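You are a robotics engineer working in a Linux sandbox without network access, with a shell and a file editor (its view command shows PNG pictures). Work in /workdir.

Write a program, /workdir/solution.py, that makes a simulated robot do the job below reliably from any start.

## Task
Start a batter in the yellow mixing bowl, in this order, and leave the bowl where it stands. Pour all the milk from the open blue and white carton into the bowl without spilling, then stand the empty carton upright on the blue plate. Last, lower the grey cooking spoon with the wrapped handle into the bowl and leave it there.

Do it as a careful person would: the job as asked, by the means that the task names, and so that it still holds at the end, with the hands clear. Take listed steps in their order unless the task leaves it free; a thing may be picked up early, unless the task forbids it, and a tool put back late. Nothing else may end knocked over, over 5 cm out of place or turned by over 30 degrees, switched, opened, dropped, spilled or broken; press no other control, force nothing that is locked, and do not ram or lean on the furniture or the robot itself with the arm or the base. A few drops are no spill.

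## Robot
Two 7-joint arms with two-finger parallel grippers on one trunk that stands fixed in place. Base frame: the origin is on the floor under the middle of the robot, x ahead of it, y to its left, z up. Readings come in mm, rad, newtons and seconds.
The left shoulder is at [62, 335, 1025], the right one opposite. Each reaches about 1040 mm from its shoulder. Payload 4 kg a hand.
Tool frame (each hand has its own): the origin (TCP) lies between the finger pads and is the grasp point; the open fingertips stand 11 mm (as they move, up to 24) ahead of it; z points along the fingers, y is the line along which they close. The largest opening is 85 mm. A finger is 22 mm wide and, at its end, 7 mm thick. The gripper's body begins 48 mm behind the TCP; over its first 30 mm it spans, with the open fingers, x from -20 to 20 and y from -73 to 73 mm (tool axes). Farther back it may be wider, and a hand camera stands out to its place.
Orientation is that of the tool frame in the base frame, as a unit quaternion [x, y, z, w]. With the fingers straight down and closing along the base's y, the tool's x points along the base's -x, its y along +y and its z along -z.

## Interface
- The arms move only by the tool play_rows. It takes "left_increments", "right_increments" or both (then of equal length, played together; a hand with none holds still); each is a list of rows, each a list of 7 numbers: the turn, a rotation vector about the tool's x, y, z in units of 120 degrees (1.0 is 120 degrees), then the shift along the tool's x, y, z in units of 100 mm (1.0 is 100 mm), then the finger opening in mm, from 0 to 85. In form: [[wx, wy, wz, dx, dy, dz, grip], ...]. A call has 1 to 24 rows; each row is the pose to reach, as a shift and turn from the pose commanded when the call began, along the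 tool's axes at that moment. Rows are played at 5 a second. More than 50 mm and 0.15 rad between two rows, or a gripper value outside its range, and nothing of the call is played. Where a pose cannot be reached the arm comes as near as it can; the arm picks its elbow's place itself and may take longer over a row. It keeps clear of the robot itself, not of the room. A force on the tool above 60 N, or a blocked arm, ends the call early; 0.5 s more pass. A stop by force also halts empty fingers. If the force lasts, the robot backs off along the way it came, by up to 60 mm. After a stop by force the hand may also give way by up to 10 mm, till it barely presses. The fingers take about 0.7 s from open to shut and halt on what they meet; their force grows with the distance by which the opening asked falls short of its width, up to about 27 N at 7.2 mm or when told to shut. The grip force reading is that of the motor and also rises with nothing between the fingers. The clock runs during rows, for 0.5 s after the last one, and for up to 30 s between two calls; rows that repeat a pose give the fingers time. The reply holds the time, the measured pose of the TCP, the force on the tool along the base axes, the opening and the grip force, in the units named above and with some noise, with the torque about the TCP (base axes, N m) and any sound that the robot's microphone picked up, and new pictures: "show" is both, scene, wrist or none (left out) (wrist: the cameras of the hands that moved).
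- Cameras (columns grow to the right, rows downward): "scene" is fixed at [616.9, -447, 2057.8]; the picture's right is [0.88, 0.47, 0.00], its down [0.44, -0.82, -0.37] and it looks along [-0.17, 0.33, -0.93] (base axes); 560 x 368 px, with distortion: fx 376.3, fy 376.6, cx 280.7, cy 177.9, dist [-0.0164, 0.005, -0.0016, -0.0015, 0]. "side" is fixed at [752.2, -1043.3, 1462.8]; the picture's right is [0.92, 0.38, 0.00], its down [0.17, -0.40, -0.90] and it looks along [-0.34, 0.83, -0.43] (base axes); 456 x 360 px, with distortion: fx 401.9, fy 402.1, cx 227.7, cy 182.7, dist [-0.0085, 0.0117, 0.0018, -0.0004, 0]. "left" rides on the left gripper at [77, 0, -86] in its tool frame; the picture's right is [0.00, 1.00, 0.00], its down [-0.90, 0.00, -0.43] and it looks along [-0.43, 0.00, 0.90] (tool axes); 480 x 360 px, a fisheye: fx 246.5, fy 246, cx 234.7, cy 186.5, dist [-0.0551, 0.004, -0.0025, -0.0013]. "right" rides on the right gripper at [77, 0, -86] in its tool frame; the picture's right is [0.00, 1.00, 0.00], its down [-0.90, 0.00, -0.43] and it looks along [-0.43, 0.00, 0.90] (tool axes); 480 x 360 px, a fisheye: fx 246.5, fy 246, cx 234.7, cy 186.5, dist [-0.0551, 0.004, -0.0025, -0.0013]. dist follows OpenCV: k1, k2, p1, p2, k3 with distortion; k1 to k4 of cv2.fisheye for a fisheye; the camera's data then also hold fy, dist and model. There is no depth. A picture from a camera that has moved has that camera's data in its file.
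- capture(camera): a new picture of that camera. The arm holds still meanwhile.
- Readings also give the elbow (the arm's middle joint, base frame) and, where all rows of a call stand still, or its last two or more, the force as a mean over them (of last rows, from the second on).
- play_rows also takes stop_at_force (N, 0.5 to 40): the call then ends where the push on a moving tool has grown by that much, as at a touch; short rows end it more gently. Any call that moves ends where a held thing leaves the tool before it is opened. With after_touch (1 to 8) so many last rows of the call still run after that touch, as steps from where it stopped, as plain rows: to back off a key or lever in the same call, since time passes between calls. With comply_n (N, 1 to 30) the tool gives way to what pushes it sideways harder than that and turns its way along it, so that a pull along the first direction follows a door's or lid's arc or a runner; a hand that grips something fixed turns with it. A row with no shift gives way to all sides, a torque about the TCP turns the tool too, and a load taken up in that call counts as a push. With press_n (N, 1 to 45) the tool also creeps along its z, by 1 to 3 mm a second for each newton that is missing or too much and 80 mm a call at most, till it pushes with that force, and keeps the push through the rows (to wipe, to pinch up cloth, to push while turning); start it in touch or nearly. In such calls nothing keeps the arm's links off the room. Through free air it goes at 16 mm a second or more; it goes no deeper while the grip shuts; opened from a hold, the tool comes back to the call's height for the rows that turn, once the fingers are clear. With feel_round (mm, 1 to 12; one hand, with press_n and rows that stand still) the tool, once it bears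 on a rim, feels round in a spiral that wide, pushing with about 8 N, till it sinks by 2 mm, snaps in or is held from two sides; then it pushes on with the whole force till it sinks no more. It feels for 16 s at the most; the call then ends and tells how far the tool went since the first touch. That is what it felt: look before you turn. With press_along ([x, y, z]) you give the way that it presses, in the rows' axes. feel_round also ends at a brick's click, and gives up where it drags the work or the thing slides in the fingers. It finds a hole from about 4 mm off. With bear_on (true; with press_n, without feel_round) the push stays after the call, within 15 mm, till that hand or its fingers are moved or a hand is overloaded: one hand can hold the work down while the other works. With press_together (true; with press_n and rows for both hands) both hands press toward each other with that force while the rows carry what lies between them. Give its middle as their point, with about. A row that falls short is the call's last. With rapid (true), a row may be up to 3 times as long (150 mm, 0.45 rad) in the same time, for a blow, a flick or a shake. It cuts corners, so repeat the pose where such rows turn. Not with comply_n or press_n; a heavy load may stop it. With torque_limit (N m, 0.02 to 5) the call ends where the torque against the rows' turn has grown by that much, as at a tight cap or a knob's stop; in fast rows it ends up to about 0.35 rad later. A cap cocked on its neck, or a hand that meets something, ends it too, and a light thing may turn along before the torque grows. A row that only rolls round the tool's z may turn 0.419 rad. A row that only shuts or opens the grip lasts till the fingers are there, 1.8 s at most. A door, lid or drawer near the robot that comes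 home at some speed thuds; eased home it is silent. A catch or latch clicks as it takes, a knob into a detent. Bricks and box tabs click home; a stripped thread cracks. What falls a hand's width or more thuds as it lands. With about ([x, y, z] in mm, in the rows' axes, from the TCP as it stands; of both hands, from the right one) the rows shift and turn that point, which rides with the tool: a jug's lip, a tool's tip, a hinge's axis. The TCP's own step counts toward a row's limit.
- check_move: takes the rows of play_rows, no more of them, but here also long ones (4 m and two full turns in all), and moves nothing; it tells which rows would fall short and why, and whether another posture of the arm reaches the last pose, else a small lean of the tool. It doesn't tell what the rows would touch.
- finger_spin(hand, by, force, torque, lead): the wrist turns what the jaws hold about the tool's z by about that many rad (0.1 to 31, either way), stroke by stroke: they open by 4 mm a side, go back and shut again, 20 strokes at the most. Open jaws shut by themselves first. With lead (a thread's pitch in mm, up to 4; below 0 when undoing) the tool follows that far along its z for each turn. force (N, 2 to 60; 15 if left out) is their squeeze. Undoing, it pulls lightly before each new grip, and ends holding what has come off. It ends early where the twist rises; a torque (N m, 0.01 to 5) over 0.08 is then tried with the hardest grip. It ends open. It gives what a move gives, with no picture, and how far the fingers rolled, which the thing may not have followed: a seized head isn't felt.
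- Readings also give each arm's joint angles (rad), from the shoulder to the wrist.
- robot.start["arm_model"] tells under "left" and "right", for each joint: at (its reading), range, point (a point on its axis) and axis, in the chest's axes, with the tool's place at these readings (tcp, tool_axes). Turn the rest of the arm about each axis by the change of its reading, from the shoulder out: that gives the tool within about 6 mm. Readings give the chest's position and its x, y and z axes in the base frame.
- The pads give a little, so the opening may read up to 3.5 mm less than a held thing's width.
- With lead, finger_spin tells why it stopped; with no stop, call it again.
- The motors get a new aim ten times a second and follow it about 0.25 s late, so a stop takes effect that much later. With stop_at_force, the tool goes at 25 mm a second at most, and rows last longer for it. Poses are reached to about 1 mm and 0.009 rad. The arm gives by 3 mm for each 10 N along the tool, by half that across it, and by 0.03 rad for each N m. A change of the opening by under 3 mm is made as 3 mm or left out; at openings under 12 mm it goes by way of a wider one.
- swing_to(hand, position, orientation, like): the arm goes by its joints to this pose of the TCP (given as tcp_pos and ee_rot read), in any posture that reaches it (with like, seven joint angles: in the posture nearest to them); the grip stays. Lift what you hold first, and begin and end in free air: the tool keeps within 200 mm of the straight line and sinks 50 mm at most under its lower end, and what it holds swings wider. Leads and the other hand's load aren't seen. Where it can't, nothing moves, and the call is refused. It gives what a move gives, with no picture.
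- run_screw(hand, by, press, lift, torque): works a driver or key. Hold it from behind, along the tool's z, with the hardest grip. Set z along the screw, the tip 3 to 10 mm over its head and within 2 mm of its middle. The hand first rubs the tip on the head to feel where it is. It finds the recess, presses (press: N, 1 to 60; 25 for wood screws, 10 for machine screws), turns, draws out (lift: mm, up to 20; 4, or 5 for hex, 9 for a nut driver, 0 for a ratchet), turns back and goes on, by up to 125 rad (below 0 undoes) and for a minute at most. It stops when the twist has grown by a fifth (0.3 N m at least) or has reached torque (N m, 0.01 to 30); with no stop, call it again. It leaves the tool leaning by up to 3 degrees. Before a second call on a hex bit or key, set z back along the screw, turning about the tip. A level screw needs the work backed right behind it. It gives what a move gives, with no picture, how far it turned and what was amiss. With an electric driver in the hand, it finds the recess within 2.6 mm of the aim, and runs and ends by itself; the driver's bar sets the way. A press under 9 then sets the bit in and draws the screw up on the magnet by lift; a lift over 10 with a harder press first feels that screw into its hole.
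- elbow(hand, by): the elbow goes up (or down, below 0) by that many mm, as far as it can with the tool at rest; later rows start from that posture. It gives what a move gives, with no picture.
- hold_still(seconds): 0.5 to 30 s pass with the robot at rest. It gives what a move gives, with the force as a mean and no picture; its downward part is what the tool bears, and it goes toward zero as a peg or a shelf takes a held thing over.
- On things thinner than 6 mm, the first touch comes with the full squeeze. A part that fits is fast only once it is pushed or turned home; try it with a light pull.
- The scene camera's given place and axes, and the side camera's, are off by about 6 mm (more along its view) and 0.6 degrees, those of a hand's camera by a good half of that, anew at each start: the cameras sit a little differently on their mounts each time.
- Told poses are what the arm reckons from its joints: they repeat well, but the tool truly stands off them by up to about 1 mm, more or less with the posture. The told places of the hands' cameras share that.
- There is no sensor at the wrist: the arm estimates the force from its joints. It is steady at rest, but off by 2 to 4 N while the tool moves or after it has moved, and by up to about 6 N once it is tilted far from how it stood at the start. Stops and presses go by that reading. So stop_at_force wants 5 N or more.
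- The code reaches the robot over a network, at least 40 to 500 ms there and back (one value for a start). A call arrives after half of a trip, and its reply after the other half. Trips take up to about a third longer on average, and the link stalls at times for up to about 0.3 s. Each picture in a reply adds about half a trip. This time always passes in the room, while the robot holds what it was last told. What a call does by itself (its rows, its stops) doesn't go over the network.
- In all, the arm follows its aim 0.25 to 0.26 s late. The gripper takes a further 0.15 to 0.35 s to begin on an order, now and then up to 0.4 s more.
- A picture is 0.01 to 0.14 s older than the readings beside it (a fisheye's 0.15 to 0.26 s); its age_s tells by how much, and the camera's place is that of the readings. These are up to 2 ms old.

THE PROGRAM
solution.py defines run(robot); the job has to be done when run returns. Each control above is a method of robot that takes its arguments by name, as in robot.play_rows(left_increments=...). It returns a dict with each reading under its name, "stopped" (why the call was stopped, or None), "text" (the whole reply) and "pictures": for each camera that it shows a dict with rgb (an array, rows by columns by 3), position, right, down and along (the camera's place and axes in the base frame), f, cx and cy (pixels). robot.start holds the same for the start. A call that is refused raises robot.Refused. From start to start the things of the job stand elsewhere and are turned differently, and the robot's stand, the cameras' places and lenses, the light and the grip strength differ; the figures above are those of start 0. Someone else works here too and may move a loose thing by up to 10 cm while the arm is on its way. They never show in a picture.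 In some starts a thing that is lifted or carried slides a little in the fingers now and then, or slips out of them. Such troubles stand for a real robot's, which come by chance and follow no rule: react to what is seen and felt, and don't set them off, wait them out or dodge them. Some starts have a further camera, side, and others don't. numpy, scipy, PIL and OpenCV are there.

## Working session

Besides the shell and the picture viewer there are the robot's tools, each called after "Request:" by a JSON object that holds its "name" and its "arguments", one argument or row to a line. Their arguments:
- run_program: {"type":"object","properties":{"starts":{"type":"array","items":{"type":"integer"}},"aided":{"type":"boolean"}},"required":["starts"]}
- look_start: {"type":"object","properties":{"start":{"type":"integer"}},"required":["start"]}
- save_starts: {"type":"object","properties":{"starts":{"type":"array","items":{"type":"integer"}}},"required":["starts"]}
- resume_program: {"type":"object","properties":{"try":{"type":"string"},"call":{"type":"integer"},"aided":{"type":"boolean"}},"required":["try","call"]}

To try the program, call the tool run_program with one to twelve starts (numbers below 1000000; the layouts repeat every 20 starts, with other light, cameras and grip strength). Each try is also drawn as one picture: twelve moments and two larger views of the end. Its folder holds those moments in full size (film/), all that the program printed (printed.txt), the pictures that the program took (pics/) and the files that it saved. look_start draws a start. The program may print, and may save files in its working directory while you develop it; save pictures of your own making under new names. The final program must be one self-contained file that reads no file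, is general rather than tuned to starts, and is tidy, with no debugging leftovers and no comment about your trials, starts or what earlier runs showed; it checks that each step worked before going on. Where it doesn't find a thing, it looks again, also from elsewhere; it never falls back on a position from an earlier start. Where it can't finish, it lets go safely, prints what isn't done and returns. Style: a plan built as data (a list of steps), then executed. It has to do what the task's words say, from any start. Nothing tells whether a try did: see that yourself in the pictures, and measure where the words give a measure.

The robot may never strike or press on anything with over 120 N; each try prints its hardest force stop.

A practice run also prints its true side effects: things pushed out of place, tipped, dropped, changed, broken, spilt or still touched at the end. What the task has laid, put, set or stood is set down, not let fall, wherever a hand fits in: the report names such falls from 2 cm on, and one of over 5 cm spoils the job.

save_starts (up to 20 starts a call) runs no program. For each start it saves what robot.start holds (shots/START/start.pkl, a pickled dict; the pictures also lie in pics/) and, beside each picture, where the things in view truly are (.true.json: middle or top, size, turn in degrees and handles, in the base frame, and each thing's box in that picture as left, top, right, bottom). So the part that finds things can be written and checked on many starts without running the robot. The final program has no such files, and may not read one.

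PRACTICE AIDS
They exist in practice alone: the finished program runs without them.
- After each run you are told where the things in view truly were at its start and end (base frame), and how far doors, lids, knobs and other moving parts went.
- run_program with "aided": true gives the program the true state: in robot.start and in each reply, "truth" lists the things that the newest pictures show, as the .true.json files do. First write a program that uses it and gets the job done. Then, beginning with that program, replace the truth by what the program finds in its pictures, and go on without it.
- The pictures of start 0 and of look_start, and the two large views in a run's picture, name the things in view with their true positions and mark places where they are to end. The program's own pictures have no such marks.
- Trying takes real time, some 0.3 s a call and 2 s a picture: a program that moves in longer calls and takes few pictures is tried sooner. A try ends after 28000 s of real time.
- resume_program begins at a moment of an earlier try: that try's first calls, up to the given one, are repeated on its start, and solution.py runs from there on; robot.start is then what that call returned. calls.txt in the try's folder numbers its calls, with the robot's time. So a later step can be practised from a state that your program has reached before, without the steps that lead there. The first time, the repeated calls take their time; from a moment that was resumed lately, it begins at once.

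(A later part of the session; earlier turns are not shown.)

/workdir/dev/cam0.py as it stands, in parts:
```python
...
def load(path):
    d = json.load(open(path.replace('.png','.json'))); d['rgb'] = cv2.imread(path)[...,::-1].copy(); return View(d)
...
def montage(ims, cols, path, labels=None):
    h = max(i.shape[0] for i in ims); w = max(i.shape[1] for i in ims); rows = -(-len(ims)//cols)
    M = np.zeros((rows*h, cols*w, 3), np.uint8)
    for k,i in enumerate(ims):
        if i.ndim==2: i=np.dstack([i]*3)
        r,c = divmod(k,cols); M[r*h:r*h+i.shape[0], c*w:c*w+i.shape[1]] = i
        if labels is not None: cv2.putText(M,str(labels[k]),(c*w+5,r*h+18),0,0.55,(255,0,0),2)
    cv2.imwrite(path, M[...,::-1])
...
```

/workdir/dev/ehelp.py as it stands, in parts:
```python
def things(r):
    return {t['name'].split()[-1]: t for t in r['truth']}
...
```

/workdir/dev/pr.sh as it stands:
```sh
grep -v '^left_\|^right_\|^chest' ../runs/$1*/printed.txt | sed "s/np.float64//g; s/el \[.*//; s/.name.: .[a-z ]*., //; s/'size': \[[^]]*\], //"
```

Request:
{"name": "run_program", "arguments": {
  "starts": [0,1,3,4],
  "aided": true
}}

```text
start 0: the program ran to its end; ended at 161 s after 109 calls; force stops 0; side effects: none; picture: runs/009_start0/film.png
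truly, at the start (base frame, mm): blue milk carton middle [528.0, -424.0, 948.0], turned -93.0 degrees; yellow mixing bowl middle [488.0, -11.0, 906.0], turned 90.0 degrees; side plate middle [747.0, -198.0, 860.0], turned -2.0 degrees; grey cooking spoon middle [538.0, 258.0, 868.0], turned -112.0 degrees
truly, at the end (base frame, mm): blue milk carton middle [747.0, -194.0, 955.0], turned -133.0 degrees; yellow mixing bowl middle [487.0, -14.0, 906.0], turned 90.0 degrees; side plate middle [747.0, -198.0, 860.0], turned -2.0 degrees; grey cooking spoon middle [487.0, 52.0, 935.0], turned -90.0 degrees; carton cap middle [450.0, -220.0, 857.0], turned 90.0 degrees
truly, parts that move: middle shallow island drawer slides from 0 (shut) to 430 (open) mm: 0 at the start, 0 to 0 on the way, 0 at the end; left shallow island drawer slides from 0 (shut) to 430 (open) mm: 0 at the start, 0 to 0 on the way, 0 at the end
55.0]
right joints allow a turn about the tool's z of: [6.109, -5.411]
chest position: [0.0, 0.1, 1024.7]
chest axes: [[1.0, 0.0, 0.0], [0.0, 1.0, 0.0], [0.0, 0.0, 1.0]]
stopped in row 19 (right hand): the force on the tool changed by as much as was asked; the commanded pose now lies on the row's line, as far along as the tool got
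down right t 103.2 [746.7, -197.5, 960.8] w 72.1 F [-2.0, -5.4, 3.7] inhand [-5.2 -1.8  4.2] tilt 0 yaw -133.0
placed right t 107.5 [670.9, -261.1, 977.9] w 85.3 F [-0.7, -4.3, 1.9] 
placed2 right t 109.8 [671.3, -261.5, 1128.4] w 85.3 F [-0.6, -4.6, 1.5] 
placed left t 88.1 [452.8, 187.5, 1142.7] w 85.3 F [-2.0, -1.1, 0.5] 
spoon look True True
L t 117.0 p [572.3, 341.4, 1080.0] q [2.456, -0.932, 1.888, 0.86, 0.361, 1.869, 1.686] F [0.2, -0.1, 1.1] M [0.18, -0.02, 0.03] w 85.3 0.1 el [326.9, 531.1, 1281.0]
slook left t 117.0 [572.3, 341.4, 1080.0] w 85.3 F [0.2, -0.1, 1.1] 
shover left t 119.5 [581.1, 364.0, 964.0] w 65.3 F [-0.7, 0.7, 1.9] 
snear left t 121.8 [581.2, 364.5, 913.5] w 65.3 F [-0.2, 1.1, 2.4] 
sat left t 125.7 [580.8, 364.4, 873.2] w 65.3 F [0.2, -0.1, 2.2] 
sgrip left t 128.5 [580.7, 364.9, 874.5] w 36.0 F [0.4, -0.9, 3.3] inhand [111.2  -0.6  26.8] tilt 8 yaw -112.0
slift15 left t 132.2 [597.6, 406.0, 888.8] w 36.0 F [-1.1, -0.9, -0.9] inhand [111.7   0.5  26.6] tilt 8 yaw -112.0
slift150 left t 135.3 [557.3, 406.8, 1039.3] w 36.0 F [0.2, -0.1, -1.8] inhand [112.2   0.2  27.2] tilt 8 yaw -112.0
sover left t 138.9 [487.0, 199.5, 1102.7] w 36.0 F [1.0, 0.9, -0.1] inhand [111.2   0.5  27.4] tilt 17 yaw -90.0
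sin left t 141.2 [489.2, 166.2, 1058.1] w 35.7 F [0.7, 1.1, 0.6] inhand [111.8   0.3  28.2] tilt 31 yaw -90.0
   MOVED bowl [488.0, -11.0, 906.0] 90.0 -> [487.0, -14.0, 906.0] 90.0 0
sseat left t 148.3 [488.1, 152.7, 990.4] w 35.7 F [1.4, 2.0, -0.3] inhand [111.    1.   27.5] tilt 24 yaw -90.0
sopen left t 152.1 [487.1, 152.3, 990.2] w 65.6 F [0.3, 1.8, -0.5] inhand [110.3  -0.2  30.6] tilt 28 yaw -90.0
sup left t 155.8 [487.6, 131.7, 1079.7] w 65.3 F [-1.1, 0.4, 1.0] inhand [110.9   0.6 122.5] tilt 28 yaw -90.0
send left t 159.9 [350.5, 172.1, 1154.3] w 85.3 F [-0.5, -0.1, -0.8] inhand [-102.3   -9.5  265.7] tilt 28 yaw -90.0
send scene t 159.9 [350.5, 172.1, 1154.3] w 85.3 F [-0.5, -0.1, -0.8] inhand [-102.3   -9.5  265.7] tilt 28 yaw -90.0
{'name': 'grey cooking spoon', 'centre': [487.0, 52.0, 935.0], 'size': [324.0, 61.0, 39.0], 'yaw': -90.0, 'tilt': 28, 'foot_top_z': [843.0, 1027.0]} [487.0, -14.0, 906.0]

start 1: the program ran to its end; ended at 132 s after 104 calls; force stops 0; side effects: none; picture: runs/009_start1/film.png
truly, at the start (base frame, mm): blue milk carton middle [664.0, -371.0, 948.0], turned 166.0 degrees; yellow mixing bowl middle [538.0, -61.0, 906.0], turned 90.0 degrees; side plate middle [923.0, -152.0, 860.0], turned -112.0 degrees; grey cooking spoon middle [588.0, 208.0, 868.0], turned -112.0 degrees
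truly, at the end (base frame, mm): blue milk carton middle [925.0, -152.0, 955.0], turned 130.0 degrees; yellow mixing bowl middle [538.0, -64.0, 906.0], turned 90.0 degrees; side plate middle [923.0, -152.0, 860.0], turned -112.0 degrees; grey cooking spoon middle [537.0, 2.0, 935.0], turned -91.0 degrees; carton cap middle [500.0, -270.0, 857.0], turned 90.0 degrees
truly, parts that move: middle shallow island drawer slides from 0 (shut) to 430 (open) mm: 0 at the start, 0 to 0 on the way, 0 at the end; left shallow island drawer slides from 0 (shut) to 430 (open) mm: 0 at the start, 0 to 0 on the way, 0 at the end
-0.721]
right_elbow: [437.9, -414.0, 1189.0]
right joints allow a turn about the tool's z of: [2.269, -4.014]
chest position: [0.0, -0.0, 1024.7]
chest axes: [[1.0, 0.0, 0.0], [0.0, 1.0, 0.0], [0.0, 0.0, 1.0]]
stopped in row 21 (right hand): the force on the tool changed by as much as was asked; the commanded pose now lies on the row's line, as far along as the tool got
down right t 85.5 [923.1, -151.8, 961.9] w 73.6 F [0.9, 3.2, -0.7] inhand [-6.7  0.7  1.7] tilt 0 yaw 130.0
placed right t 89.0 [848.0, -215.4, 979.3] w 84.8 F [0.6, 5.5, -2.1] 
placed2 right t 90.6 [848.4, -215.5, 1128.1] w 84.8 F [2.3, 1.4, 0.1] 
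placed left t 72.9 [513.5, 145.3, 1144.1] w 85.1 F [-2.4, -1.3, -2.1] 
spoon look True True
L t 97.0 p [621.4, 291.4, 1079.9] q [-0.405, 1.042, -1.309, 0.539, 0.52, 1.969, 1.611] F [-1.7, 0.2, 0.8] M [-0.01, -0.23, 0.06] w 85.1 0.1 el [387.0, 480.9, 1241.8]
slook left t 97.0 [621.4, 291.4, 1079.9] w 85.1 F [-1.7, 0.2, 0.8] 
shover left t 99.0 [631.4, 314.5, 964.7] w 65.2 F [1.2, -0.5, 0.6] 
snear left t 100.7 [631.1, 313.8, 913.2] w 65.2 F [-0.7, 0.3, 1.1] 
sat left t 103.9 [631.2, 315.0, 873.4] w 65.2 F [-0.7, -0.3, 0.2] 
sgrip left t 105.5 [631.1, 315.0, 874.6] w 36.1 F [-1.1, 1.4, 2.8] inhand [112.5   0.   26.4] tilt 8 yaw -112.0
slift15 left t 108.4 [647.9, 356.4, 889.0] w 36.1 F [-1.7, 0.3, -0.3] inhand [ 1.12e+02 -1.00e-01  2.57e+01] tilt 8 yaw -112.0
slift150 left t 110.9 [607.7, 357.1, 1040.2] w 36.1 F [-0.1, 1.1, -1.9] inhand [112.4  -0.3  26.6] tilt 8 yaw -112.0
sover left t 113.7 [538.1, 150.3, 1105.3] w 36.1 F [-1.1, 0.8, -0.7] inhand [1.127e+02 1.000e-01 2.650e+01] tilt 16 yaw -90.0
sin left t 115.3 [537.7, 115.3, 1057.8] w 36.1 F [-0.9, 0.1, 0.8] inhand [112.4  -0.2  26.6] tilt 30 yaw -90.0
sseat left t 121.3 [537.8, 103.1, 990.2] w 36.1 F [-0.7, 0.5, 1.4] inhand [ 1.125e+02 -1.000e-01  2.660e+01] tilt 24 yaw -90.0
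sopen left t 124.5 [537.8, 103.1, 990.2] w 65.2 F [-1.1, -0.8, 0.5] inhand [111.2   0.9  30. ] tilt 28 yaw -91.0
sup left t 127.7 [537.7, 74.6, 1106.3] w 65.2 F [-1.0, 0.3, -0.6] inhand [110.5   0.2 149.6] tilt 28 yaw -91.0
send left t 131.3 [402.2, 122.2, 1154.7] w 85.1 F [-1.1, -1.1, -2.1] inhand [-103.    -9.6  264.9] tilt 28 yaw -91.0
send scene t 131.3 [402.2, 122.2, 1154.7] w 85.1 F [-1.1, -1.1, -2.1] inhand [-103.    -9.6  264.9] tilt 28 yaw -91.0
{'name': 'grey cooking spoon', 'centre': [537.0, 2.0, 935.0], 'size': [324.0, 61.0, 39.0], 'yaw': -91.0, 'tilt': 28, 'foot_top_z': [843.0, 1027.0]} [538.0, -64.0, 906.0]

start 3: the program ran to its end; ended at 124 s after 104 calls; force stops 0; side effects: none; picture: runs/009_start3/film.png
truly, at the start (base frame, mm): blue milk carton middle [830.0, -247.0, 948.0], turned -36.0 degrees; yellow mixing bowl middle [538.0, -11.0, 906.0], turned 90.0 degrees; side plate middle [847.0, 8.0, 860.0], turned -39.0 degrees; grey cooking spoon middle [588.0, 258.0, 868.0], turned -112.0 degrees; carton cap middle [500.0, -220.0, 857.0], turned 90.0 degrees
truly, at the end (base frame, mm): blue milk carton middle [847.0, 8.0, 955.0], turned -30.0 degrees; yellow mixing bowl middle [538.0, -15.0, 906.0], turned 90.0 degrees; side plate middle [847.0, 8.0, 860.0], turned -39.0 degrees; grey cooking spoon middle [538.0, 50.0, 937.0], turned -90.0 degrees; carton cap middle [500.0, -220.0, 857.0], turned 90.0 degrees
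truly, parts that move: middle shallow island drawer slides from 0 (shut) to 430 (open) mm: 0 at the start, 0 to 0 on the way, 0 at the end; left shallow island drawer slides from 0 (shut) to 430 (open) mm: 0 at the start, 0 to 0 on the way, 0 at the end
ints allow a turn about the tool's z of: [2.094, -4.189]
chest position: [-0.0, -0.0, 1024.7]
chest axes: [[1.0, 0.0, 0.0], [0.0, 1.0, 0.0], [0.0, 0.0, 1.0]]
stopped in row 20 (right hand): the force on the tool changed by as much as was asked; the commanded pose now lies on the row's line, as far along as the tool got
down right t 80.6 [847.2, 8.2, 961.2] w 73.5 F [1.2, 1.3, 2.2] inhand [-6.2 -0.1  0.8] tilt 0 yaw -30.0
placed right t 83.8 [798.1, -77.6, 978.3] w 85.0 F [1.1, 2.0, 1.1] 
placed2 right t 85.3 [798.4, -76.9, 1127.9] w 85.0 F [1.7, 1.3, 1.7] 
placed left t 69.4 [503.3, 205.7, 1139.1] w 85.0 F [4.7, 0.4, -0.2] 
spoon look True True
L t 91.5 p [622.2, 340.9, 1080.5] q [-0.428, 1.056, -1.255, 0.428, 0.517, 2.056, 1.721] F [-0.8, 1.2, -3.1] M [-0.48, -0.17, -0.31] w 85.0 0.0 el [386.3, 489.0, 1237.0]
slook left t 91.5 [622.2, 340.9, 1080.5] w 85.0 F [-0.8, 1.2, -3.1] 
shover left t 93.2 [631.7, 365.0, 963.8] w 65.1 F [1.0, 2.9, -0.2] 
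snear left t 94.8 [631.0, 364.3, 914.4] w 65.1 F [2.3, 1.9, -1.5] 
sat left t 97.6 [631.1, 365.6, 874.0] w 65.1 F [1.1, 1.9, -0.9] 
sgrip left t 99.6 [631.5, 365.2, 874.9] w 36.0 F [1.3, 1.6, 0.0] inhand [1.129e+02 1.000e-01 2.610e+01] tilt 8 yaw -112.0
slift15 left t 102.2 [648.3, 406.0, 889.2] w 36.0 F [1.0, 1.0, -1.4] inhand [ 1.123e+02 -1.000e-01  2.550e+01] tilt 8 yaw -112.0
slift150 left t 104.5 [606.7, 406.4, 1039.3] w 36.0 F [0.2, 1.7, -1.2] inhand [112.9  -0.8  25.3] tilt 8 yaw -112.0
sover left t 107.1 [538.3, 200.0, 1103.1] w 36.0 F [0.0, 1.8, -2.0] inhand [112.8   0.5  25.8] tilt 16 yaw -90.0
sin left t 108.6 [538.3, 165.6, 1058.1] w 36.0 F [-1.0, 1.9, 0.4] inhand [113.3   0.3  25.8] tilt 30 yaw -90.0
   MOVED bowl [538.0, -11.0, 906.0] 90.0 -> [538.0, -15.0, 906.0] 90.0 0
sseat left t 114.4 [537.4, 152.9, 990.2] w 36.0 F [1.1, 2.7, 0.2] inhand [ 1.13e+02 -1.00e-01  2.56e+01] tilt 23 yaw -90.0
sopen left t 117.0 [537.4, 152.7, 990.2] w 65.1 F [0.2, 0.2, -0.8] inhand [112.3  -0.2  27.8] tilt 26 yaw -90.0
sup left t 120.2 [537.1, 124.1, 1106.6] w 65.1 F [0.6, 2.9, -0.4] inhand [111.9   0.3 144.5] tilt 24 yaw -90.0
send left t 123.8 [402.6, 172.1, 1154.6] w 85.0 F [4.5, 1.2, -1.1] inhand [-100.6  -10.1  266.9] tilt 27 yaw -90.0
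send scene t 123.8 [402.6, 172.1, 1154.6] w 85.0 F [4.5, 1.2, -1.1] inhand [-97.7  -9.4 266. ] tilt 25 yaw -90.0
{'name': 'grey cooking spoon', 'centre': [538.0, 49.0, 938.0], 'size': [324.0, 61.0, 39.0], 'yaw': -90.0, 'tilt': 25, 'foot_top_z': [854.0, 1023.0]} [538.0, -15.0, 906.0]

start 4: the program ran to its end; ended at 167 s after 149 calls; force stops 0; side effects: none; picture: runs/009_start4/film.png
truly, at the start (base frame, mm): blue milk carton middle [592.0, -442.0, 948.0], turned 16.0 degrees; yellow mixing bowl middle [588.0, -61.0, 906.0], turned 90.0 degrees; side plate middle [954.0, -80.0, 860.0], turned 106.0 degrees; grey cooking spoon middle [638.0, 208.0, 868.0], turned -112.0 degrees
truly, at the end (base frame, mm): blue milk carton middle [941.0, -92.0, 955.0], turned 39.0 degrees; yellow mixing bowl middle [588.0, -65.0, 906.0], turned 89.0 degrees; side plate middle [954.0, -80.0, 860.0], turned 106.0 degrees; grey cooking spoon middle [592.0, 2.0, 937.0], turned -88.0 degrees; carton cap middle [550.0, -270.0, 857.0], turned 90.0 degrees
truly, parts that move: middle shallow island drawer slides from 0 (shut) to 430 (open) mm: 0 at the start, 0 to 0 on the way, 0 at the end; left shallow island drawer slides from 0 (shut) to 430 (open) mm: 0 at the start, 0 to 0 on the way, 0 at the end
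ip_width: 85.1
right_grasp_force: 0.1
right_joint angles: [-0.393, 0.304, 0.309, 1.379, 2.079, -1.442, -1.539]
right_elbow: [175.9, -384.1, 1426.1]
left joints allow a turn about the tool's z of: [1.396, -5.061]
chest position: [0.1, 0.1, 1024.7]
chest axes: [[1.0, 0.0, 0.0], [0.0, 1.0, 0.0], [0.0, 0.0, 1.0]]
stopped in row 8 (left hand): the held thing left the tool; the commanded pose is now the measured one
slift150 left t 128.7 [660.6, 355.0, 1030.8] w 0.0 F [0.4, 0.2, 0.5] inhand [ 38.4   9.6 178.1] tilt 10 yaw -106.0
slost left t 130.6 [660.5, 355.1, 1030.8] w 85.1 F [0.3, 0.1, 0.6] 
slost scene t 130.6 [660.5, 355.1, 1030.8] w 85.1 F [0.3, 0.1, 0.6] 
spoon look False False
L t 133.6 p [655.2, 367.6, 1078.8] q [-0.272, 0.983, -0.438, 0.26, 0.033, 2.051, 1.916] F [0.0, -1.5, 1.0] M [0.32, 0.05, -0.21] w 85.1 0.0 el [393.9, 428.9, 1259.7]
slook left t 133.6 [655.2, 367.6, 1078.8] w 85.1 F [0.0, -1.5, 1.0] 
shover left t 135.3 [658.5, 406.2, 964.3] w 65.2 F [0.2, -1.5, 1.1] 
snear left t 136.8 [658.4, 404.8, 913.7] w 65.2 F [1.1, -0.7, 1.5] 
sat left t 139.7 [658.5, 404.9, 873.1] w 65.2 F [0.9, -0.8, 2.4] 
sgrip left t 141.2 [658.6, 405.0, 873.5] w 35.6 F [0.6, -0.4, 1.8] inhand [110.8  -0.7  30.8] tilt 11 yaw -106.0
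slift15 left t 144.0 [671.1, 449.0, 888.4] w 35.6 F [-0.9, -1.0, -1.2] inhand [111.4  -0.4  31.6] tilt 10 yaw -106.0
slift150 left t 146.3 [631.3, 447.4, 1039.0] w 35.6 F [1.0, 0.0, 0.1] inhand [111.1  -0.2  32. ] tilt 11 yaw -106.0
sover left t 149.6 [589.3, 150.4, 1102.2] w 35.6 F [1.0, 0.1, -0.8] inhand [112.   -0.3  31.6] tilt 15 yaw -90.0
sin left t 151.1 [587.6, 115.2, 1058.9] w 35.6 F [-0.4, -0.4, -0.3] inhand [111.6  -1.   32.2] tilt 28 yaw -89.0
   MOVED bowl [588.0, -61.0, 906.0] 90.0 -> [588.0, -65.0, 906.0] 89.0 0
sseat left t 156.9 [588.3, 102.8, 992.7] w 35.6 F [0.0, 2.2, 8.1] inhand [111.6  -1.6  28. ] tilt 21 yaw -89.0
sopen left t 160.2 [588.2, 102.7, 992.8] w 65.2 F [0.5, -0.4, 1.6] inhand [111.1  -3.7  30.3] tilt 21 yaw -88.0
sup left t 163.8 [586.3, 74.5, 1103.9] w 65.2 F [0.8, 0.1, -0.2] inhand [109.2  -5.6 145.6] tilt 21 yaw -88.0
send left t 167.2 [453.5, 119.9, 1156.2] w 85.1 F [-0.6, 0.0, 2.8] inhand [-99.7 -15.9 266.3] tilt 21 yaw -88.0
send scene t 167.2 [453.5, 119.9, 1156.2] w 85.1 F [-0.6, 0.0, 2.8] inhand [-99.7 -15.9 266.3] tilt 21 yaw -88.0
{'name': 'grey cooking spoon', 'centre': [592.0, 2.0, 937.0], 'size': [324.0, 61.0, 39.0], 'yaw': -88.0, 'tilt': 21, 'foot_top_z': [861.0, 1013.0]} [588.0, -65.0, 906.0]
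```

```bash
cd /workdir; ls runs | tail -4
```

```text
009_start0
009_start1
009_start3
009_start4
```

```bash
cd /workdir; grep -v '^left_\|^right_\|^chest\|^time\|joints allow' runs/009_start4/printed.txt | sed 's/np.float64//g' | cut -c1-190 | head -75; ls runs/009_start4
```

```text
L t 6.9 p [535.4, 136.4, 1140.6] q [-0.976, 0.916, -1.663, 1.679, 0.157, 0.754, 0.909] F [0.0, -0.6, 3.4] M [0.47, 0.11, -0.13] w 85.1 0.2 el [233.9, 610.0, 1286.0]
observer left t 6.9 [535.4, 136.4, 1140.6] w 85.1 F [0.0, -0.6, 3.4] 
R t 22.2 p [600.0, -399.9, 1220.4] q [-0.229, 0.319, 0.545, 1.375, 2.014, -1.508, -1.515] F [1.0, 0.8, 2.3] M [-0.33, 0.37, 0.19] w 85.1 0.0 el [190.0, -367.2, 1422.9]
ready right t 22.2 [600.0, -399.9, 1220.4] w 85.1 F [1.0, 0.8, 2.3] 
grasp 16.0 115 0.7627947081025731
look right t 24.1 [480.4, -473.1, 1170.7] w 85.1 F [-0.7, 0.2, 3.1] 
mid right t 25.8 [481.9, -474.7, 1064.7] w 85.1 F [0.3, -0.9, 3.0] 
pre right t 27.5 [481.5, -472.8, 955.2] w 85.1 F [-0.6, -0.6, 4.6] 
near right t 29.7 [529.3, -460.6, 953.3] w 85.1 F [-0.1, -0.6, 4.1] 
at right t 31.8 [592.3, -441.9, 956.1] w 85.1 F [0.4, -0.7, 2.7] 
gripped right t 33.6 [592.4, -441.6, 956.1] w 73.6 F [1.4, -0.1, 3.1] inhand [-7.1  0.3  0.7] tilt 0 yaw 16.0
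lift15 right t 36.3 [592.8, -441.6, 971.4] w 69.7 F [-0.8, -0.9, 1.7] inhand [-22.8   0.2  -0.1] tilt 1 yaw 16.0
SLID 14.0
STOP time: 37.7
stopped in row 3 (right hand): the force on the tool changed by as much as was asked; the commanded pose now lies on the row's line, as far along as the tool got
setback right t 37.7 [592.8, -441.8, 971.4] w 69.7 F [-1.2, -1.5, 3.0] inhand [-22.8   0.1  -0.1] tilt 1 yaw 16.0
lost right t 39.1 [592.6, -440.8, 971.3] w 85.1 F [-0.4, 0.1, 1.8] 
lost scene t 39.1 [592.6, -440.8, 971.3] w 85.1 F [-0.4, 0.1, 1.8] 
lost right t 42.3 [498.0, -468.4, 1170.2] w 85.1 F [-0.7, 0.0, 3.9] 
grasp 16.0 115 0.7439869205782235
look right t 43.9 [477.2, -474.8, 1169.6] w 85.1 F [1.2, -0.4, 3.6] 
mid right t 45.6 [476.9, -474.9, 1065.3] w 85.1 F [0.1, 0.1, 3.0] 
pre right t 47.2 [477.6, -474.4, 955.0] w 85.1 F [0.0, -0.9, 4.3] 
near right t 48.7 [525.3, -461.1, 955.1] w 85.1 F [-1.6, -0.1, 3.1] 
at right t 51.0 [588.6, -442.7, 955.7] w 85.1 F [-1.8, -0.8, 4.1] 
gripped right t 52.7 [588.6, -443.0, 954.8] w 73.6 F [-1.6, 0.9, 4.5] inhand [-6.8 -0.1  0.6] tilt 0 yaw 16.0
lift15 right t 54.9 [588.2, -443.3, 969.5] w 70.4 F [0.7, -0.4, -0.2] inhand [-10.    0.8  -1.9] tilt 7 yaw 16.0
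lift40 right t 56.3 [589.0, -442.5, 995.4] w 70.4 F [0.4, -0.8, -1.3] inhand [-10.8   0.6  -1.4] tilt 7 yaw 16.0
lift85 right t 57.8 [588.1, -443.0, 1040.0] w 70.4 F [-0.1, -0.9, -0.4] inhand [-10.4   1.2  -1.8] tilt 7 yaw 16.0
lift140 right t 59.3 [589.0, -443.4, 1094.4] w 70.4 F [-0.1, -0.1, -0.1] inhand [-11.    0.5  -2.5] tilt 7 yaw 16.0
bowl left t 6.9 [535.4, 136.4, 1140.6] w 85.1 F [0.0, -0.6, 3.4] 
pour az 65
over t 63.3 p [661.2, -95.0, 1089.1] q [-0.098, 0.635, -0.014, 1.709, 1.459, -1.19, -0.812] F [0.4, 1.4, 0.0] M [-0.51, 0.43, 0.11] w 70.4 39.1 el [307.9, -360.1, 1363.9]
over right t 63.3 [661.2, -95.0, 1089.1] w 70.4 F [0.4, 1.4, 0.0] inhand [-10.7   0.6  -2.3] tilt 7 yaw 65.0
bowl left t 6.9 [535.4, 136.4, 1140.6] w 85.1 F [0.0, -0.6, 3.4] 
tilt55 right t 66.7 [721.9, -123.2, 1054.3] w 70.4 F [-0.4, 2.6, 0.1] inhand [-10.9   0.8  -2.7] tilt 56 yaw 59.0
tilt55 left t 6.9 [535.4, 136.4, 1140.6] w 85.1 F [0.0, -0.6, 3.4] 
    ((0.793200439153831), 0.004121796526517523) [-0.079, 0.771, 0.042, 1.67, 1.25, -1.216, 0.29]
tilt100 right t 74.1 [711.6, -118.8, 1064.9] w 70.4 F [-0.8, 1.2, 0.7] inhand [-10.4   0.3  -1.7] tilt 100 yaw 58.0
tilt100 left t 6.9 [535.4, 136.4, 1140.6] w 85.1 F [0.0, -0.6, 3.4] 
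    ((0.259208393208487), 0.0060967944149284544) [-0.037, 0.801, 0.086, 1.751, 1.093, -1.367, 1.197]
tilt130 right t 77.3 [669.4, -98.2, 1077.5] w 70.4 F [-2.4, 1.5, 4.2] inhand [-10.8  -0.1  -1.9] tilt 130 yaw 59.0
tilt130 left t 6.9 [535.4, 136.4, 1140.6] w 85.1 F [0.0, -0.6, 3.4] 
    ((0.735602184577948), 0.004359981742734996) [0.037, 0.787, 0.147, 1.876, 1.025, -1.525, 1.791]
tilt160 right t 79.5 [607.1, -70.4, 1103.2] w 70.4 F [-1.8, 1.6, 2.9] inhand [-10.   -0.5  -1.6] tilt 159 yaw 63.0
tilt160 left t 6.9 [535.4, 136.4, 1140.6] w 85.1 F [0.0, -0.6, 3.4] 
    ((0.6827081383941417), 0.008404389930642754) [0.113, 0.731, 0.197, 2.016, 1.03, -1.663, 2.37]
back right t 90.8 [662.2, -95.5, 1090.6] w 70.4 F [1.1, 1.9, 1.5] inhand [-10.1   0.4  -2. ] tilt 7 yaw 65.0
poured left t 6.9 [535.4, 136.4, 1140.6] w 85.1 F [0.0, -0.6, 3.4] 
place az 40
left turn True
plate0 left t 93.3 [559.9, 151.5, 1142.1] w 85.1 F [-2.1, 0.7, 2.5] 
overplate right t 96.1 [954.0, -79.5, 1096.0] w 70.4 F [-1.5, 0.0, 4.0] inhand [-10.4   0.7  -1.3] tilt 8 yaw 40.0
plate1 left t 93.3 [559.9, 151.5, 1142.1] w 85.1 F [-2.1, 0.7, 2.5] 
plate1 scene t 96.1 [954.0, -79.5, 1096.0] w 70.4 F [-1.5, 0.0, 4.0] inhand [-10.5   0.   -2.1] tilt 8 yaw 40.0
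lowplate right t 99.0 [953.8, -80.1, 991.4] w 70.4 F [-0.6, 0.5, 4.8] inhand [-10.8   1.1  -1.4] tilt 7 yaw 40.0
plate2 left t 93.3 [559.9, 151.5, 1142.1] w 85.1 F [-2.1, 0.7, 2.5] 
STOP time: 104.3
stopped in row 19 (right hand): the force on the tool changed by as much as was asked; the commanded pose now lies on the row's line, as far along as the tool got
down right t 104.3 [953.7, -80.4, 968.0] w 70.4 F [-1.3, -0.1, 4.2] inhand [-10.4   0.9  -1.2] tilt 7 yaw 40.0
   MOVED carton [952.0, -83.0, 958.0] 40.0 -> [941.0, -92.0, 955.0] 39.0 0
placed right t 107.7 [878.2, -143.3, 985.5] w 85.1 F [-0.6, 1.0, 3.3] 
placed2 right t 109.1 [877.6, -143.2, 1135.5] w 85.1 F [-0.1, 0.1, 2.6] 
placed left t 93.3 [559.9, 151.5, 1142.1] w 85.1 F [-2.1, 0.7, 2.5] 
spoon look False False
L t 115.5 p [664.3, 282.7, 1083.8] q [-0.255, 1.082, -1.089, 0.225, 0.401, 2.042, 1.662] F [-1.3, 0.5, 1.9] M [0.09, -0.23, -0.04] w 85.1 0.0 el [415.0, 432.1, 1226.9]
slook left t 115.5 [664.3, 282.7, 1083.8] w 85.1 F [-1.3, 0.5, 1.9] 
shover left t 117.6 [681.5, 314.0, 964.8] w 65.2 F [0.8, -0.8, -0.1] 
snear left t 119.0 [680.9, 315.1, 912.9] w 65.2 F [0.3, 0.0, 1.7] 
sat left t 121.9 [681.2, 314.5, 873.3] w 65.2 F [0.1, -0.5, 2.2] 
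sgrip left t 123.9 [681.2, 314.4, 874.8] w 36.0 F [-0.2, -0.3, 3.7] inhand [111.9   0.2  26.8] tilt 8 yaw -112.0
slift15 left t 126.5 [697.8, 356.6, 889.5] w 36.0 F [-0.3, -1.5, -0.1] inhand [110.4   2.   34.2] tilt 7 yaw -113.0
STOP time: 128.7
stopped in row 8 (left hand): the held thing left the tool; the commanded pose is now the measured one
slift150 left t 128.7 [660.6, 355.0, 1030.8] w 0.0 F [0.4, 0.2, 0.5] inhand [ 38.4   9.6 178.1] tilt 10 yaw -106.0
calls.txt
film
film.png
log.pkl
pics
printed.txt
solution.py
```

View /workdir/runs/009_start3/film.png

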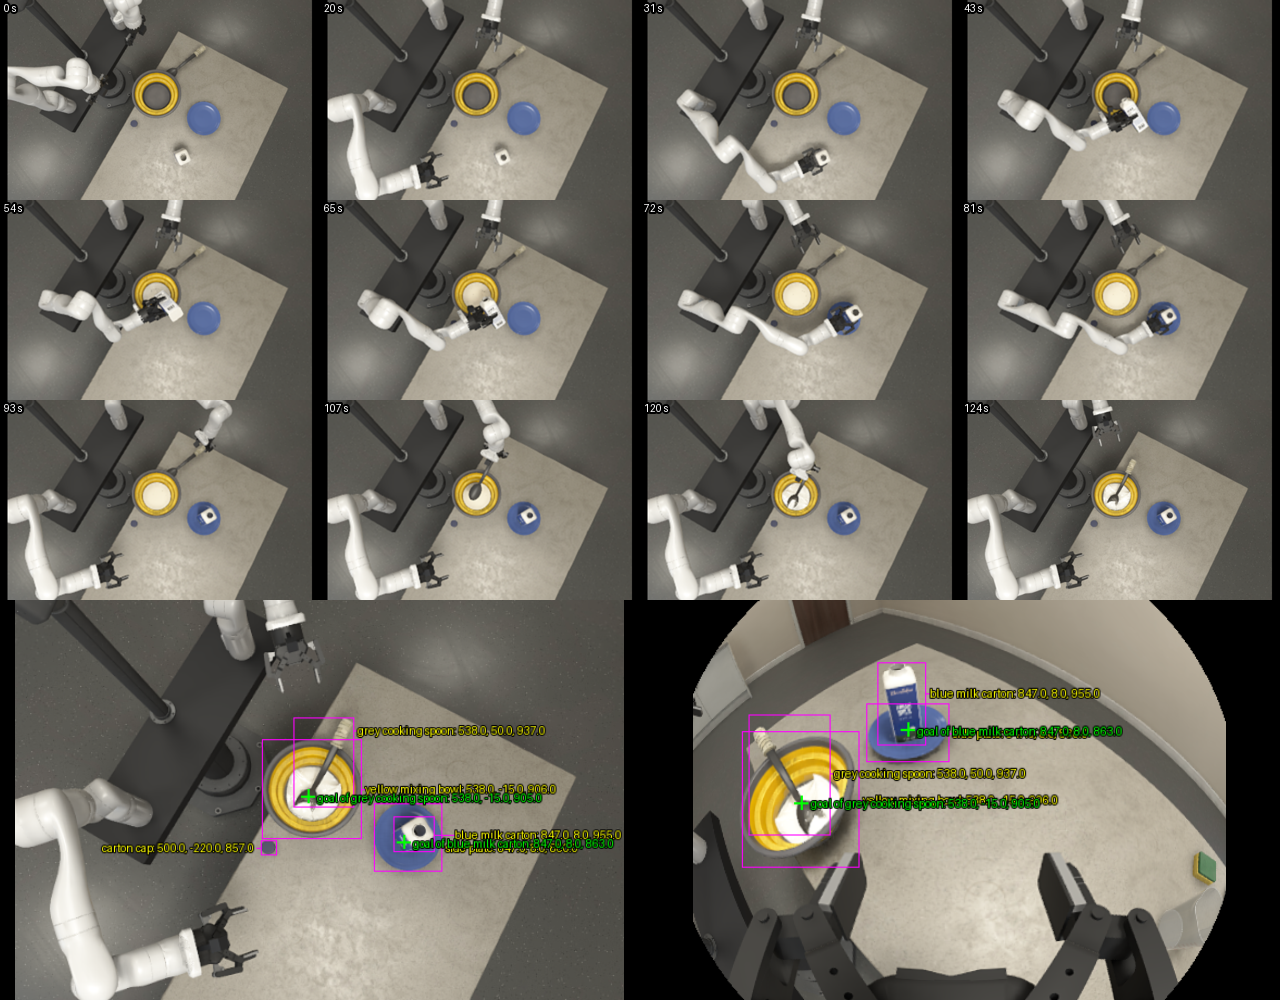

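```bash
cd /workdir/dev && cat > logs.py <<'EOF'
import pickle, glob, cv2, numpy as np
def logs(pat):
    out=[]
    for f in sorted(glob.glob(f'/workdir/runs/{pat}/log.pkl')):
        for i,e in enumerate(pickle.load(open(f,'rb'))):
            e['pic']['rgb']=cv2.imdecode(e['pic']['rgb'],1); e['run']=f.split('/')[-2]; e['i']=i; out.append(e)
    return out
EOF
python - <<'EOF'
from logs import *; from cam0 import montage
L=[e for e in logs('009*') if e['cam']=='left' and e['tag'] in ('tilt100','poured','sup','send')]
montage([e['pic']['rgb'] for e in L],4,'../pics/z.png',[e['run']+' '+e['tag'] for e in L])
EOF
```

```text
(no output)
```

View /workdir/pics/z.png

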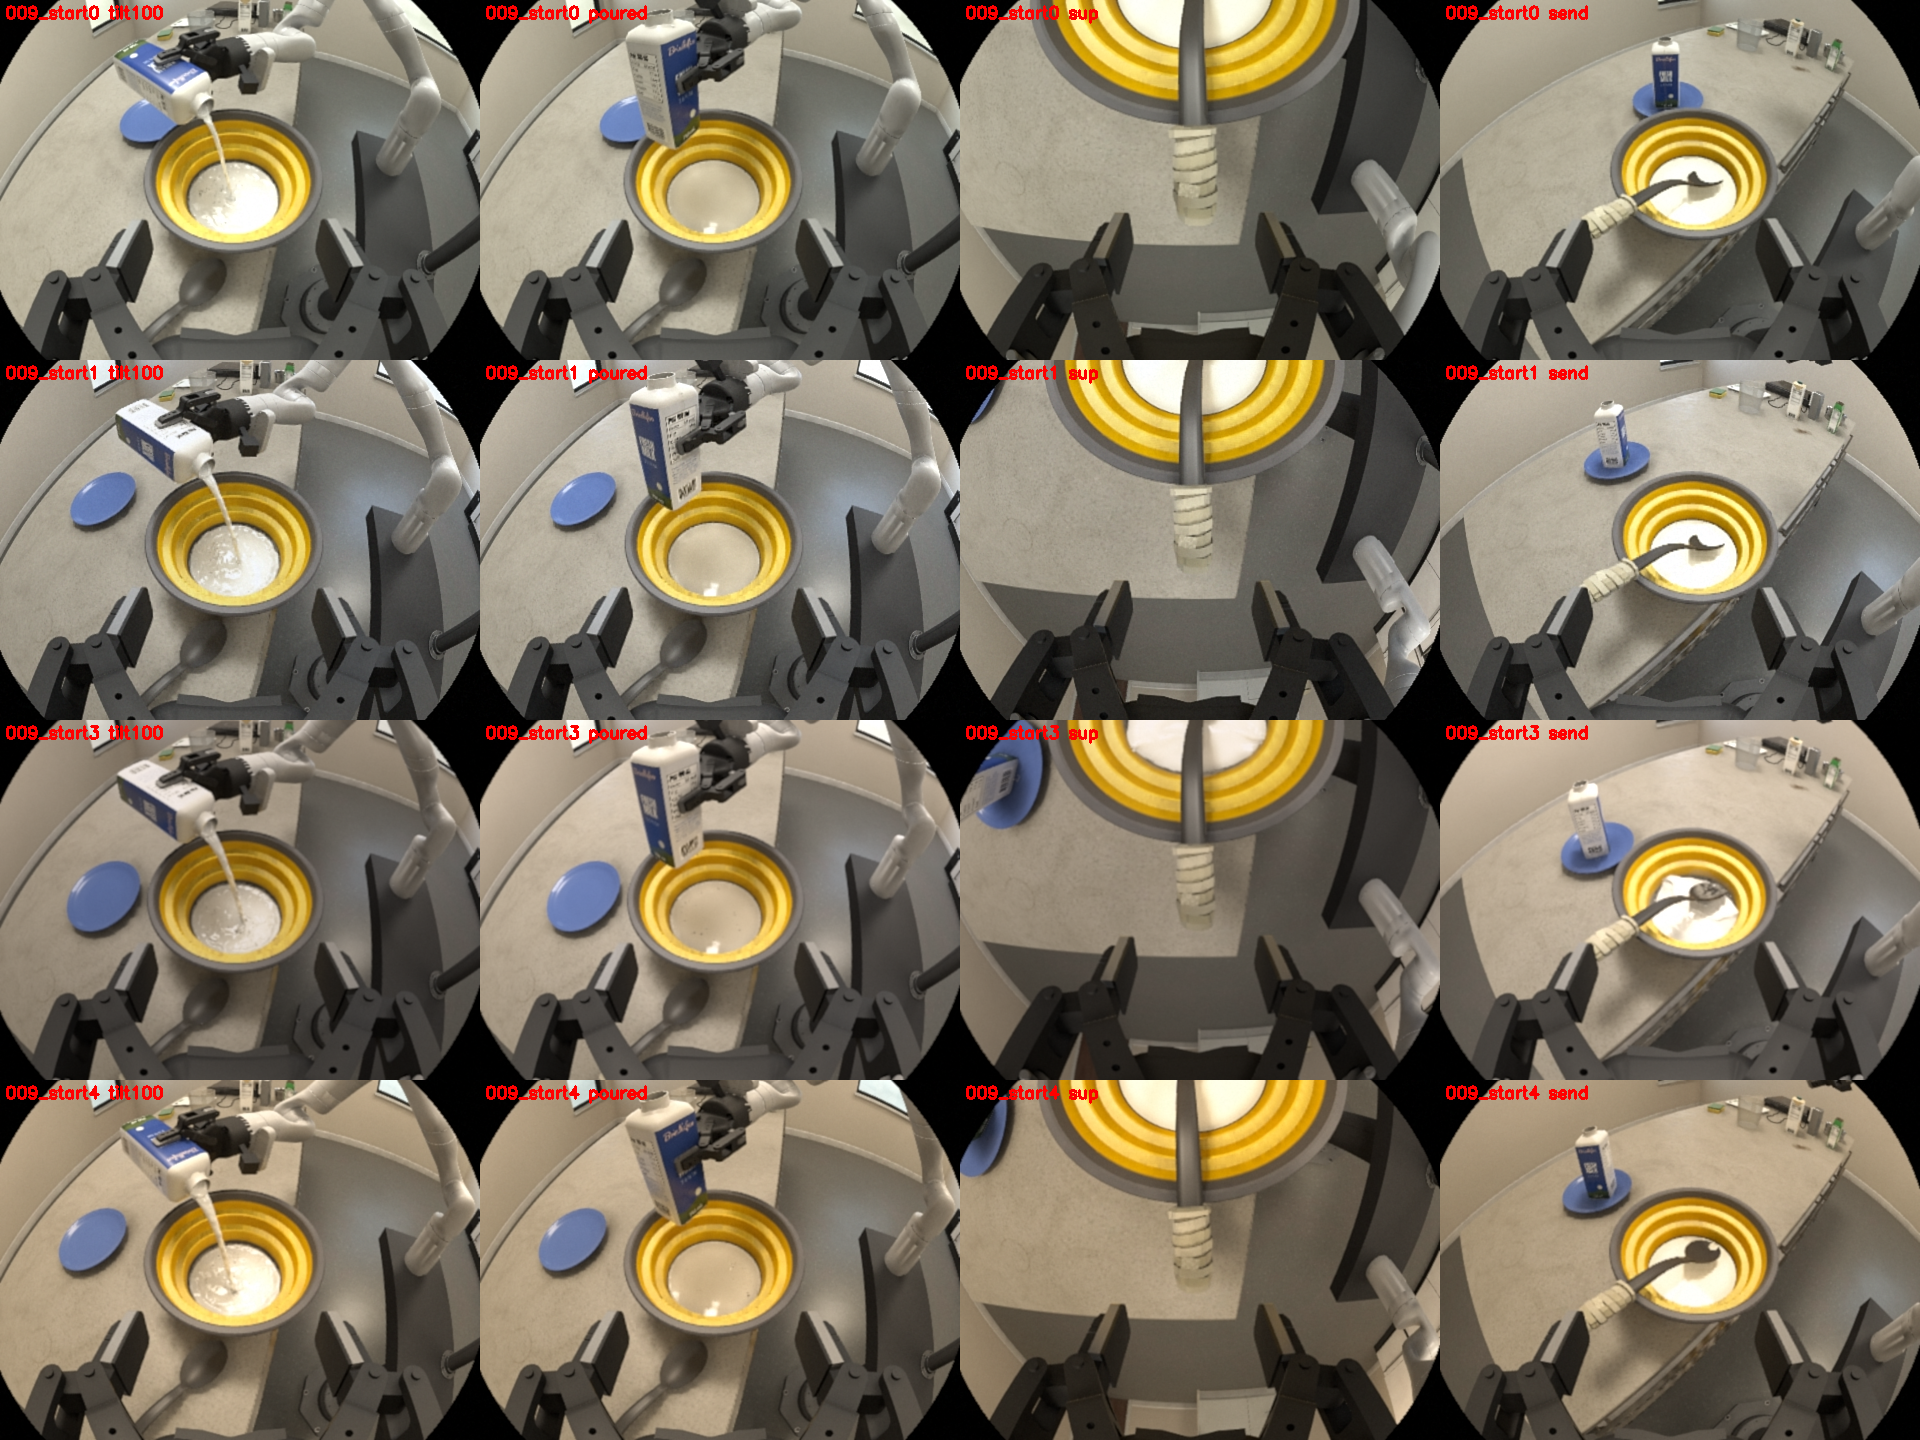

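```bash
cd /workdir/dev && tail -25 ../runs/009_start3/calls.txt && cat > e7.py <<'EOF'
def run(robot):
    for i in range(12):
        robot.hold_still(seconds=0.6 if i<6 else 5)
        r=robot.capture(camera='left'); th=things(r); print(th['spoon']['centre'],th['spoon']['tilt'],th['spoon']['yaw'],th['spoon']['foot_top_z'],th['bowl']['centre'])
EOF
cat lib0.py ehelp.py e7.py > ../solution.py
```

```text
80 97.6 s play_rows
81 97.7 s capture
82 99.6 s play_rows
83 99.6 s capture
84 100.6 s play_rows
85 102.2 s play_rows
86 102.2 s capture
87 104.5 s play_rows
88 104.5 s capture
89 107.1 s play_rows
90 107.2 s capture
91 108.6 s play_rows
92 108.6 s capture
93 111.0 s play_rows
94 112.8 s play_rows
95 114.4 s play_rows
96 114.4 s capture
97 115.6 s play_rows
98 117.0 s play_rows
99 117.0 s capture
100 120.2 s play_rows
101 120.3 s capture
102 123.8 s play_rows
103 123.8 s capture
104 123.9 s capture
```

Request:
{"name": "resume_program", "arguments": {
  "try": "009_start3",
  "call": 104,
  "aided": true
}}

```text
start 3: the program ran to its end; ended at 165 s after 24 calls; force stops 0; side effects: none; picture: runs/010_start3/film.png
truly, at the start (base frame, mm): blue milk carton middle [830.0, -247.0, 948.0], turned -36.0 degrees; yellow mixing bowl middle [538.0, -11.0, 906.0], turned 90.0 degrees; side plate middle [847.0, 8.0, 860.0], turned -39.0 degrees; grey cooking spoon middle [588.0, 258.0, 868.0], turned -112.0 degrees; carton cap middle [500.0, -220.0, 857.0], turned 90.0 degrees
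truly, at the end (base frame, mm): blue milk carton middle [847.0, 8.0, 955.0], turned -30.0 degrees; yellow mixing bowl middle [538.0, -15.0, 906.0], turned 90.0 degrees; side plate middle [847.0, 8.0, 860.0], turned -39.0 degrees; grey cooking spoon middle [538.0, 50.0, 938.0], turned -90.0 degrees; carton cap middle [500.0, -220.0, 857.0], turned 90.0 degrees
truly, parts that move: middle shallow island drawer slides from 0 (shut) to 430 (open) mm: 0 at the start, 0 to 0 on the way, 0 at the end; left shallow island drawer slides from 0 (shut) to 430 (open) mm: 0 at the start, 0 to 0 on the way, 0 at the end
[538.0, 50.0, 937.0] 26 -90.0 [849.0, 1025.0] [538.0, -15.0, 906.0]
[538.0, 50.0, 936.0] 27 -90.0 [845.0, 1026.0] [538.0, -15.0, 906.0]
[538.0, 50.0, 935.0] 27 -90.0 [845.0, 1026.0] [538.0, -15.0, 906.0]
[538.0, 50.0, 937.0] 26 -90.0 [849.0, 1025.0] [538.0, -15.0, 906.0]
[538.0, 49.0, 938.0] 25 -90.0 [852.0, 1024.0] [538.0, -15.0, 906.0]
[538.0, 50.0, 937.0] 26 -90.0 [848.0, 1025.0] [538.0, -15.0, 906.0]
[538.0, 49.0, 938.0] 25 -90.0 [853.0, 1023.0] [538.0, -15.0, 906.0]
[537.0, 50.0, 938.0] 25 -91.0 [851.0, 1024.0] [538.0, -15.0, 906.0]
[537.0, 50.0, 936.0] 27 -91.0 [846.0, 1026.0] [538.0, -15.0, 906.0]
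[537.0, 50.0, 936.0] 27 -91.0 [845.0, 1026.0] [538.0, -15.0, 906.0]
[538.0, 50.0, 936.0] 27 -90.0 [848.0, 1025.0] [538.0, -15.0, 906.0]
[538.0, 49.0, 939.0] 25 -91.0 [855.0, 1023.0] [538.0, -15.0, 906.0]
```

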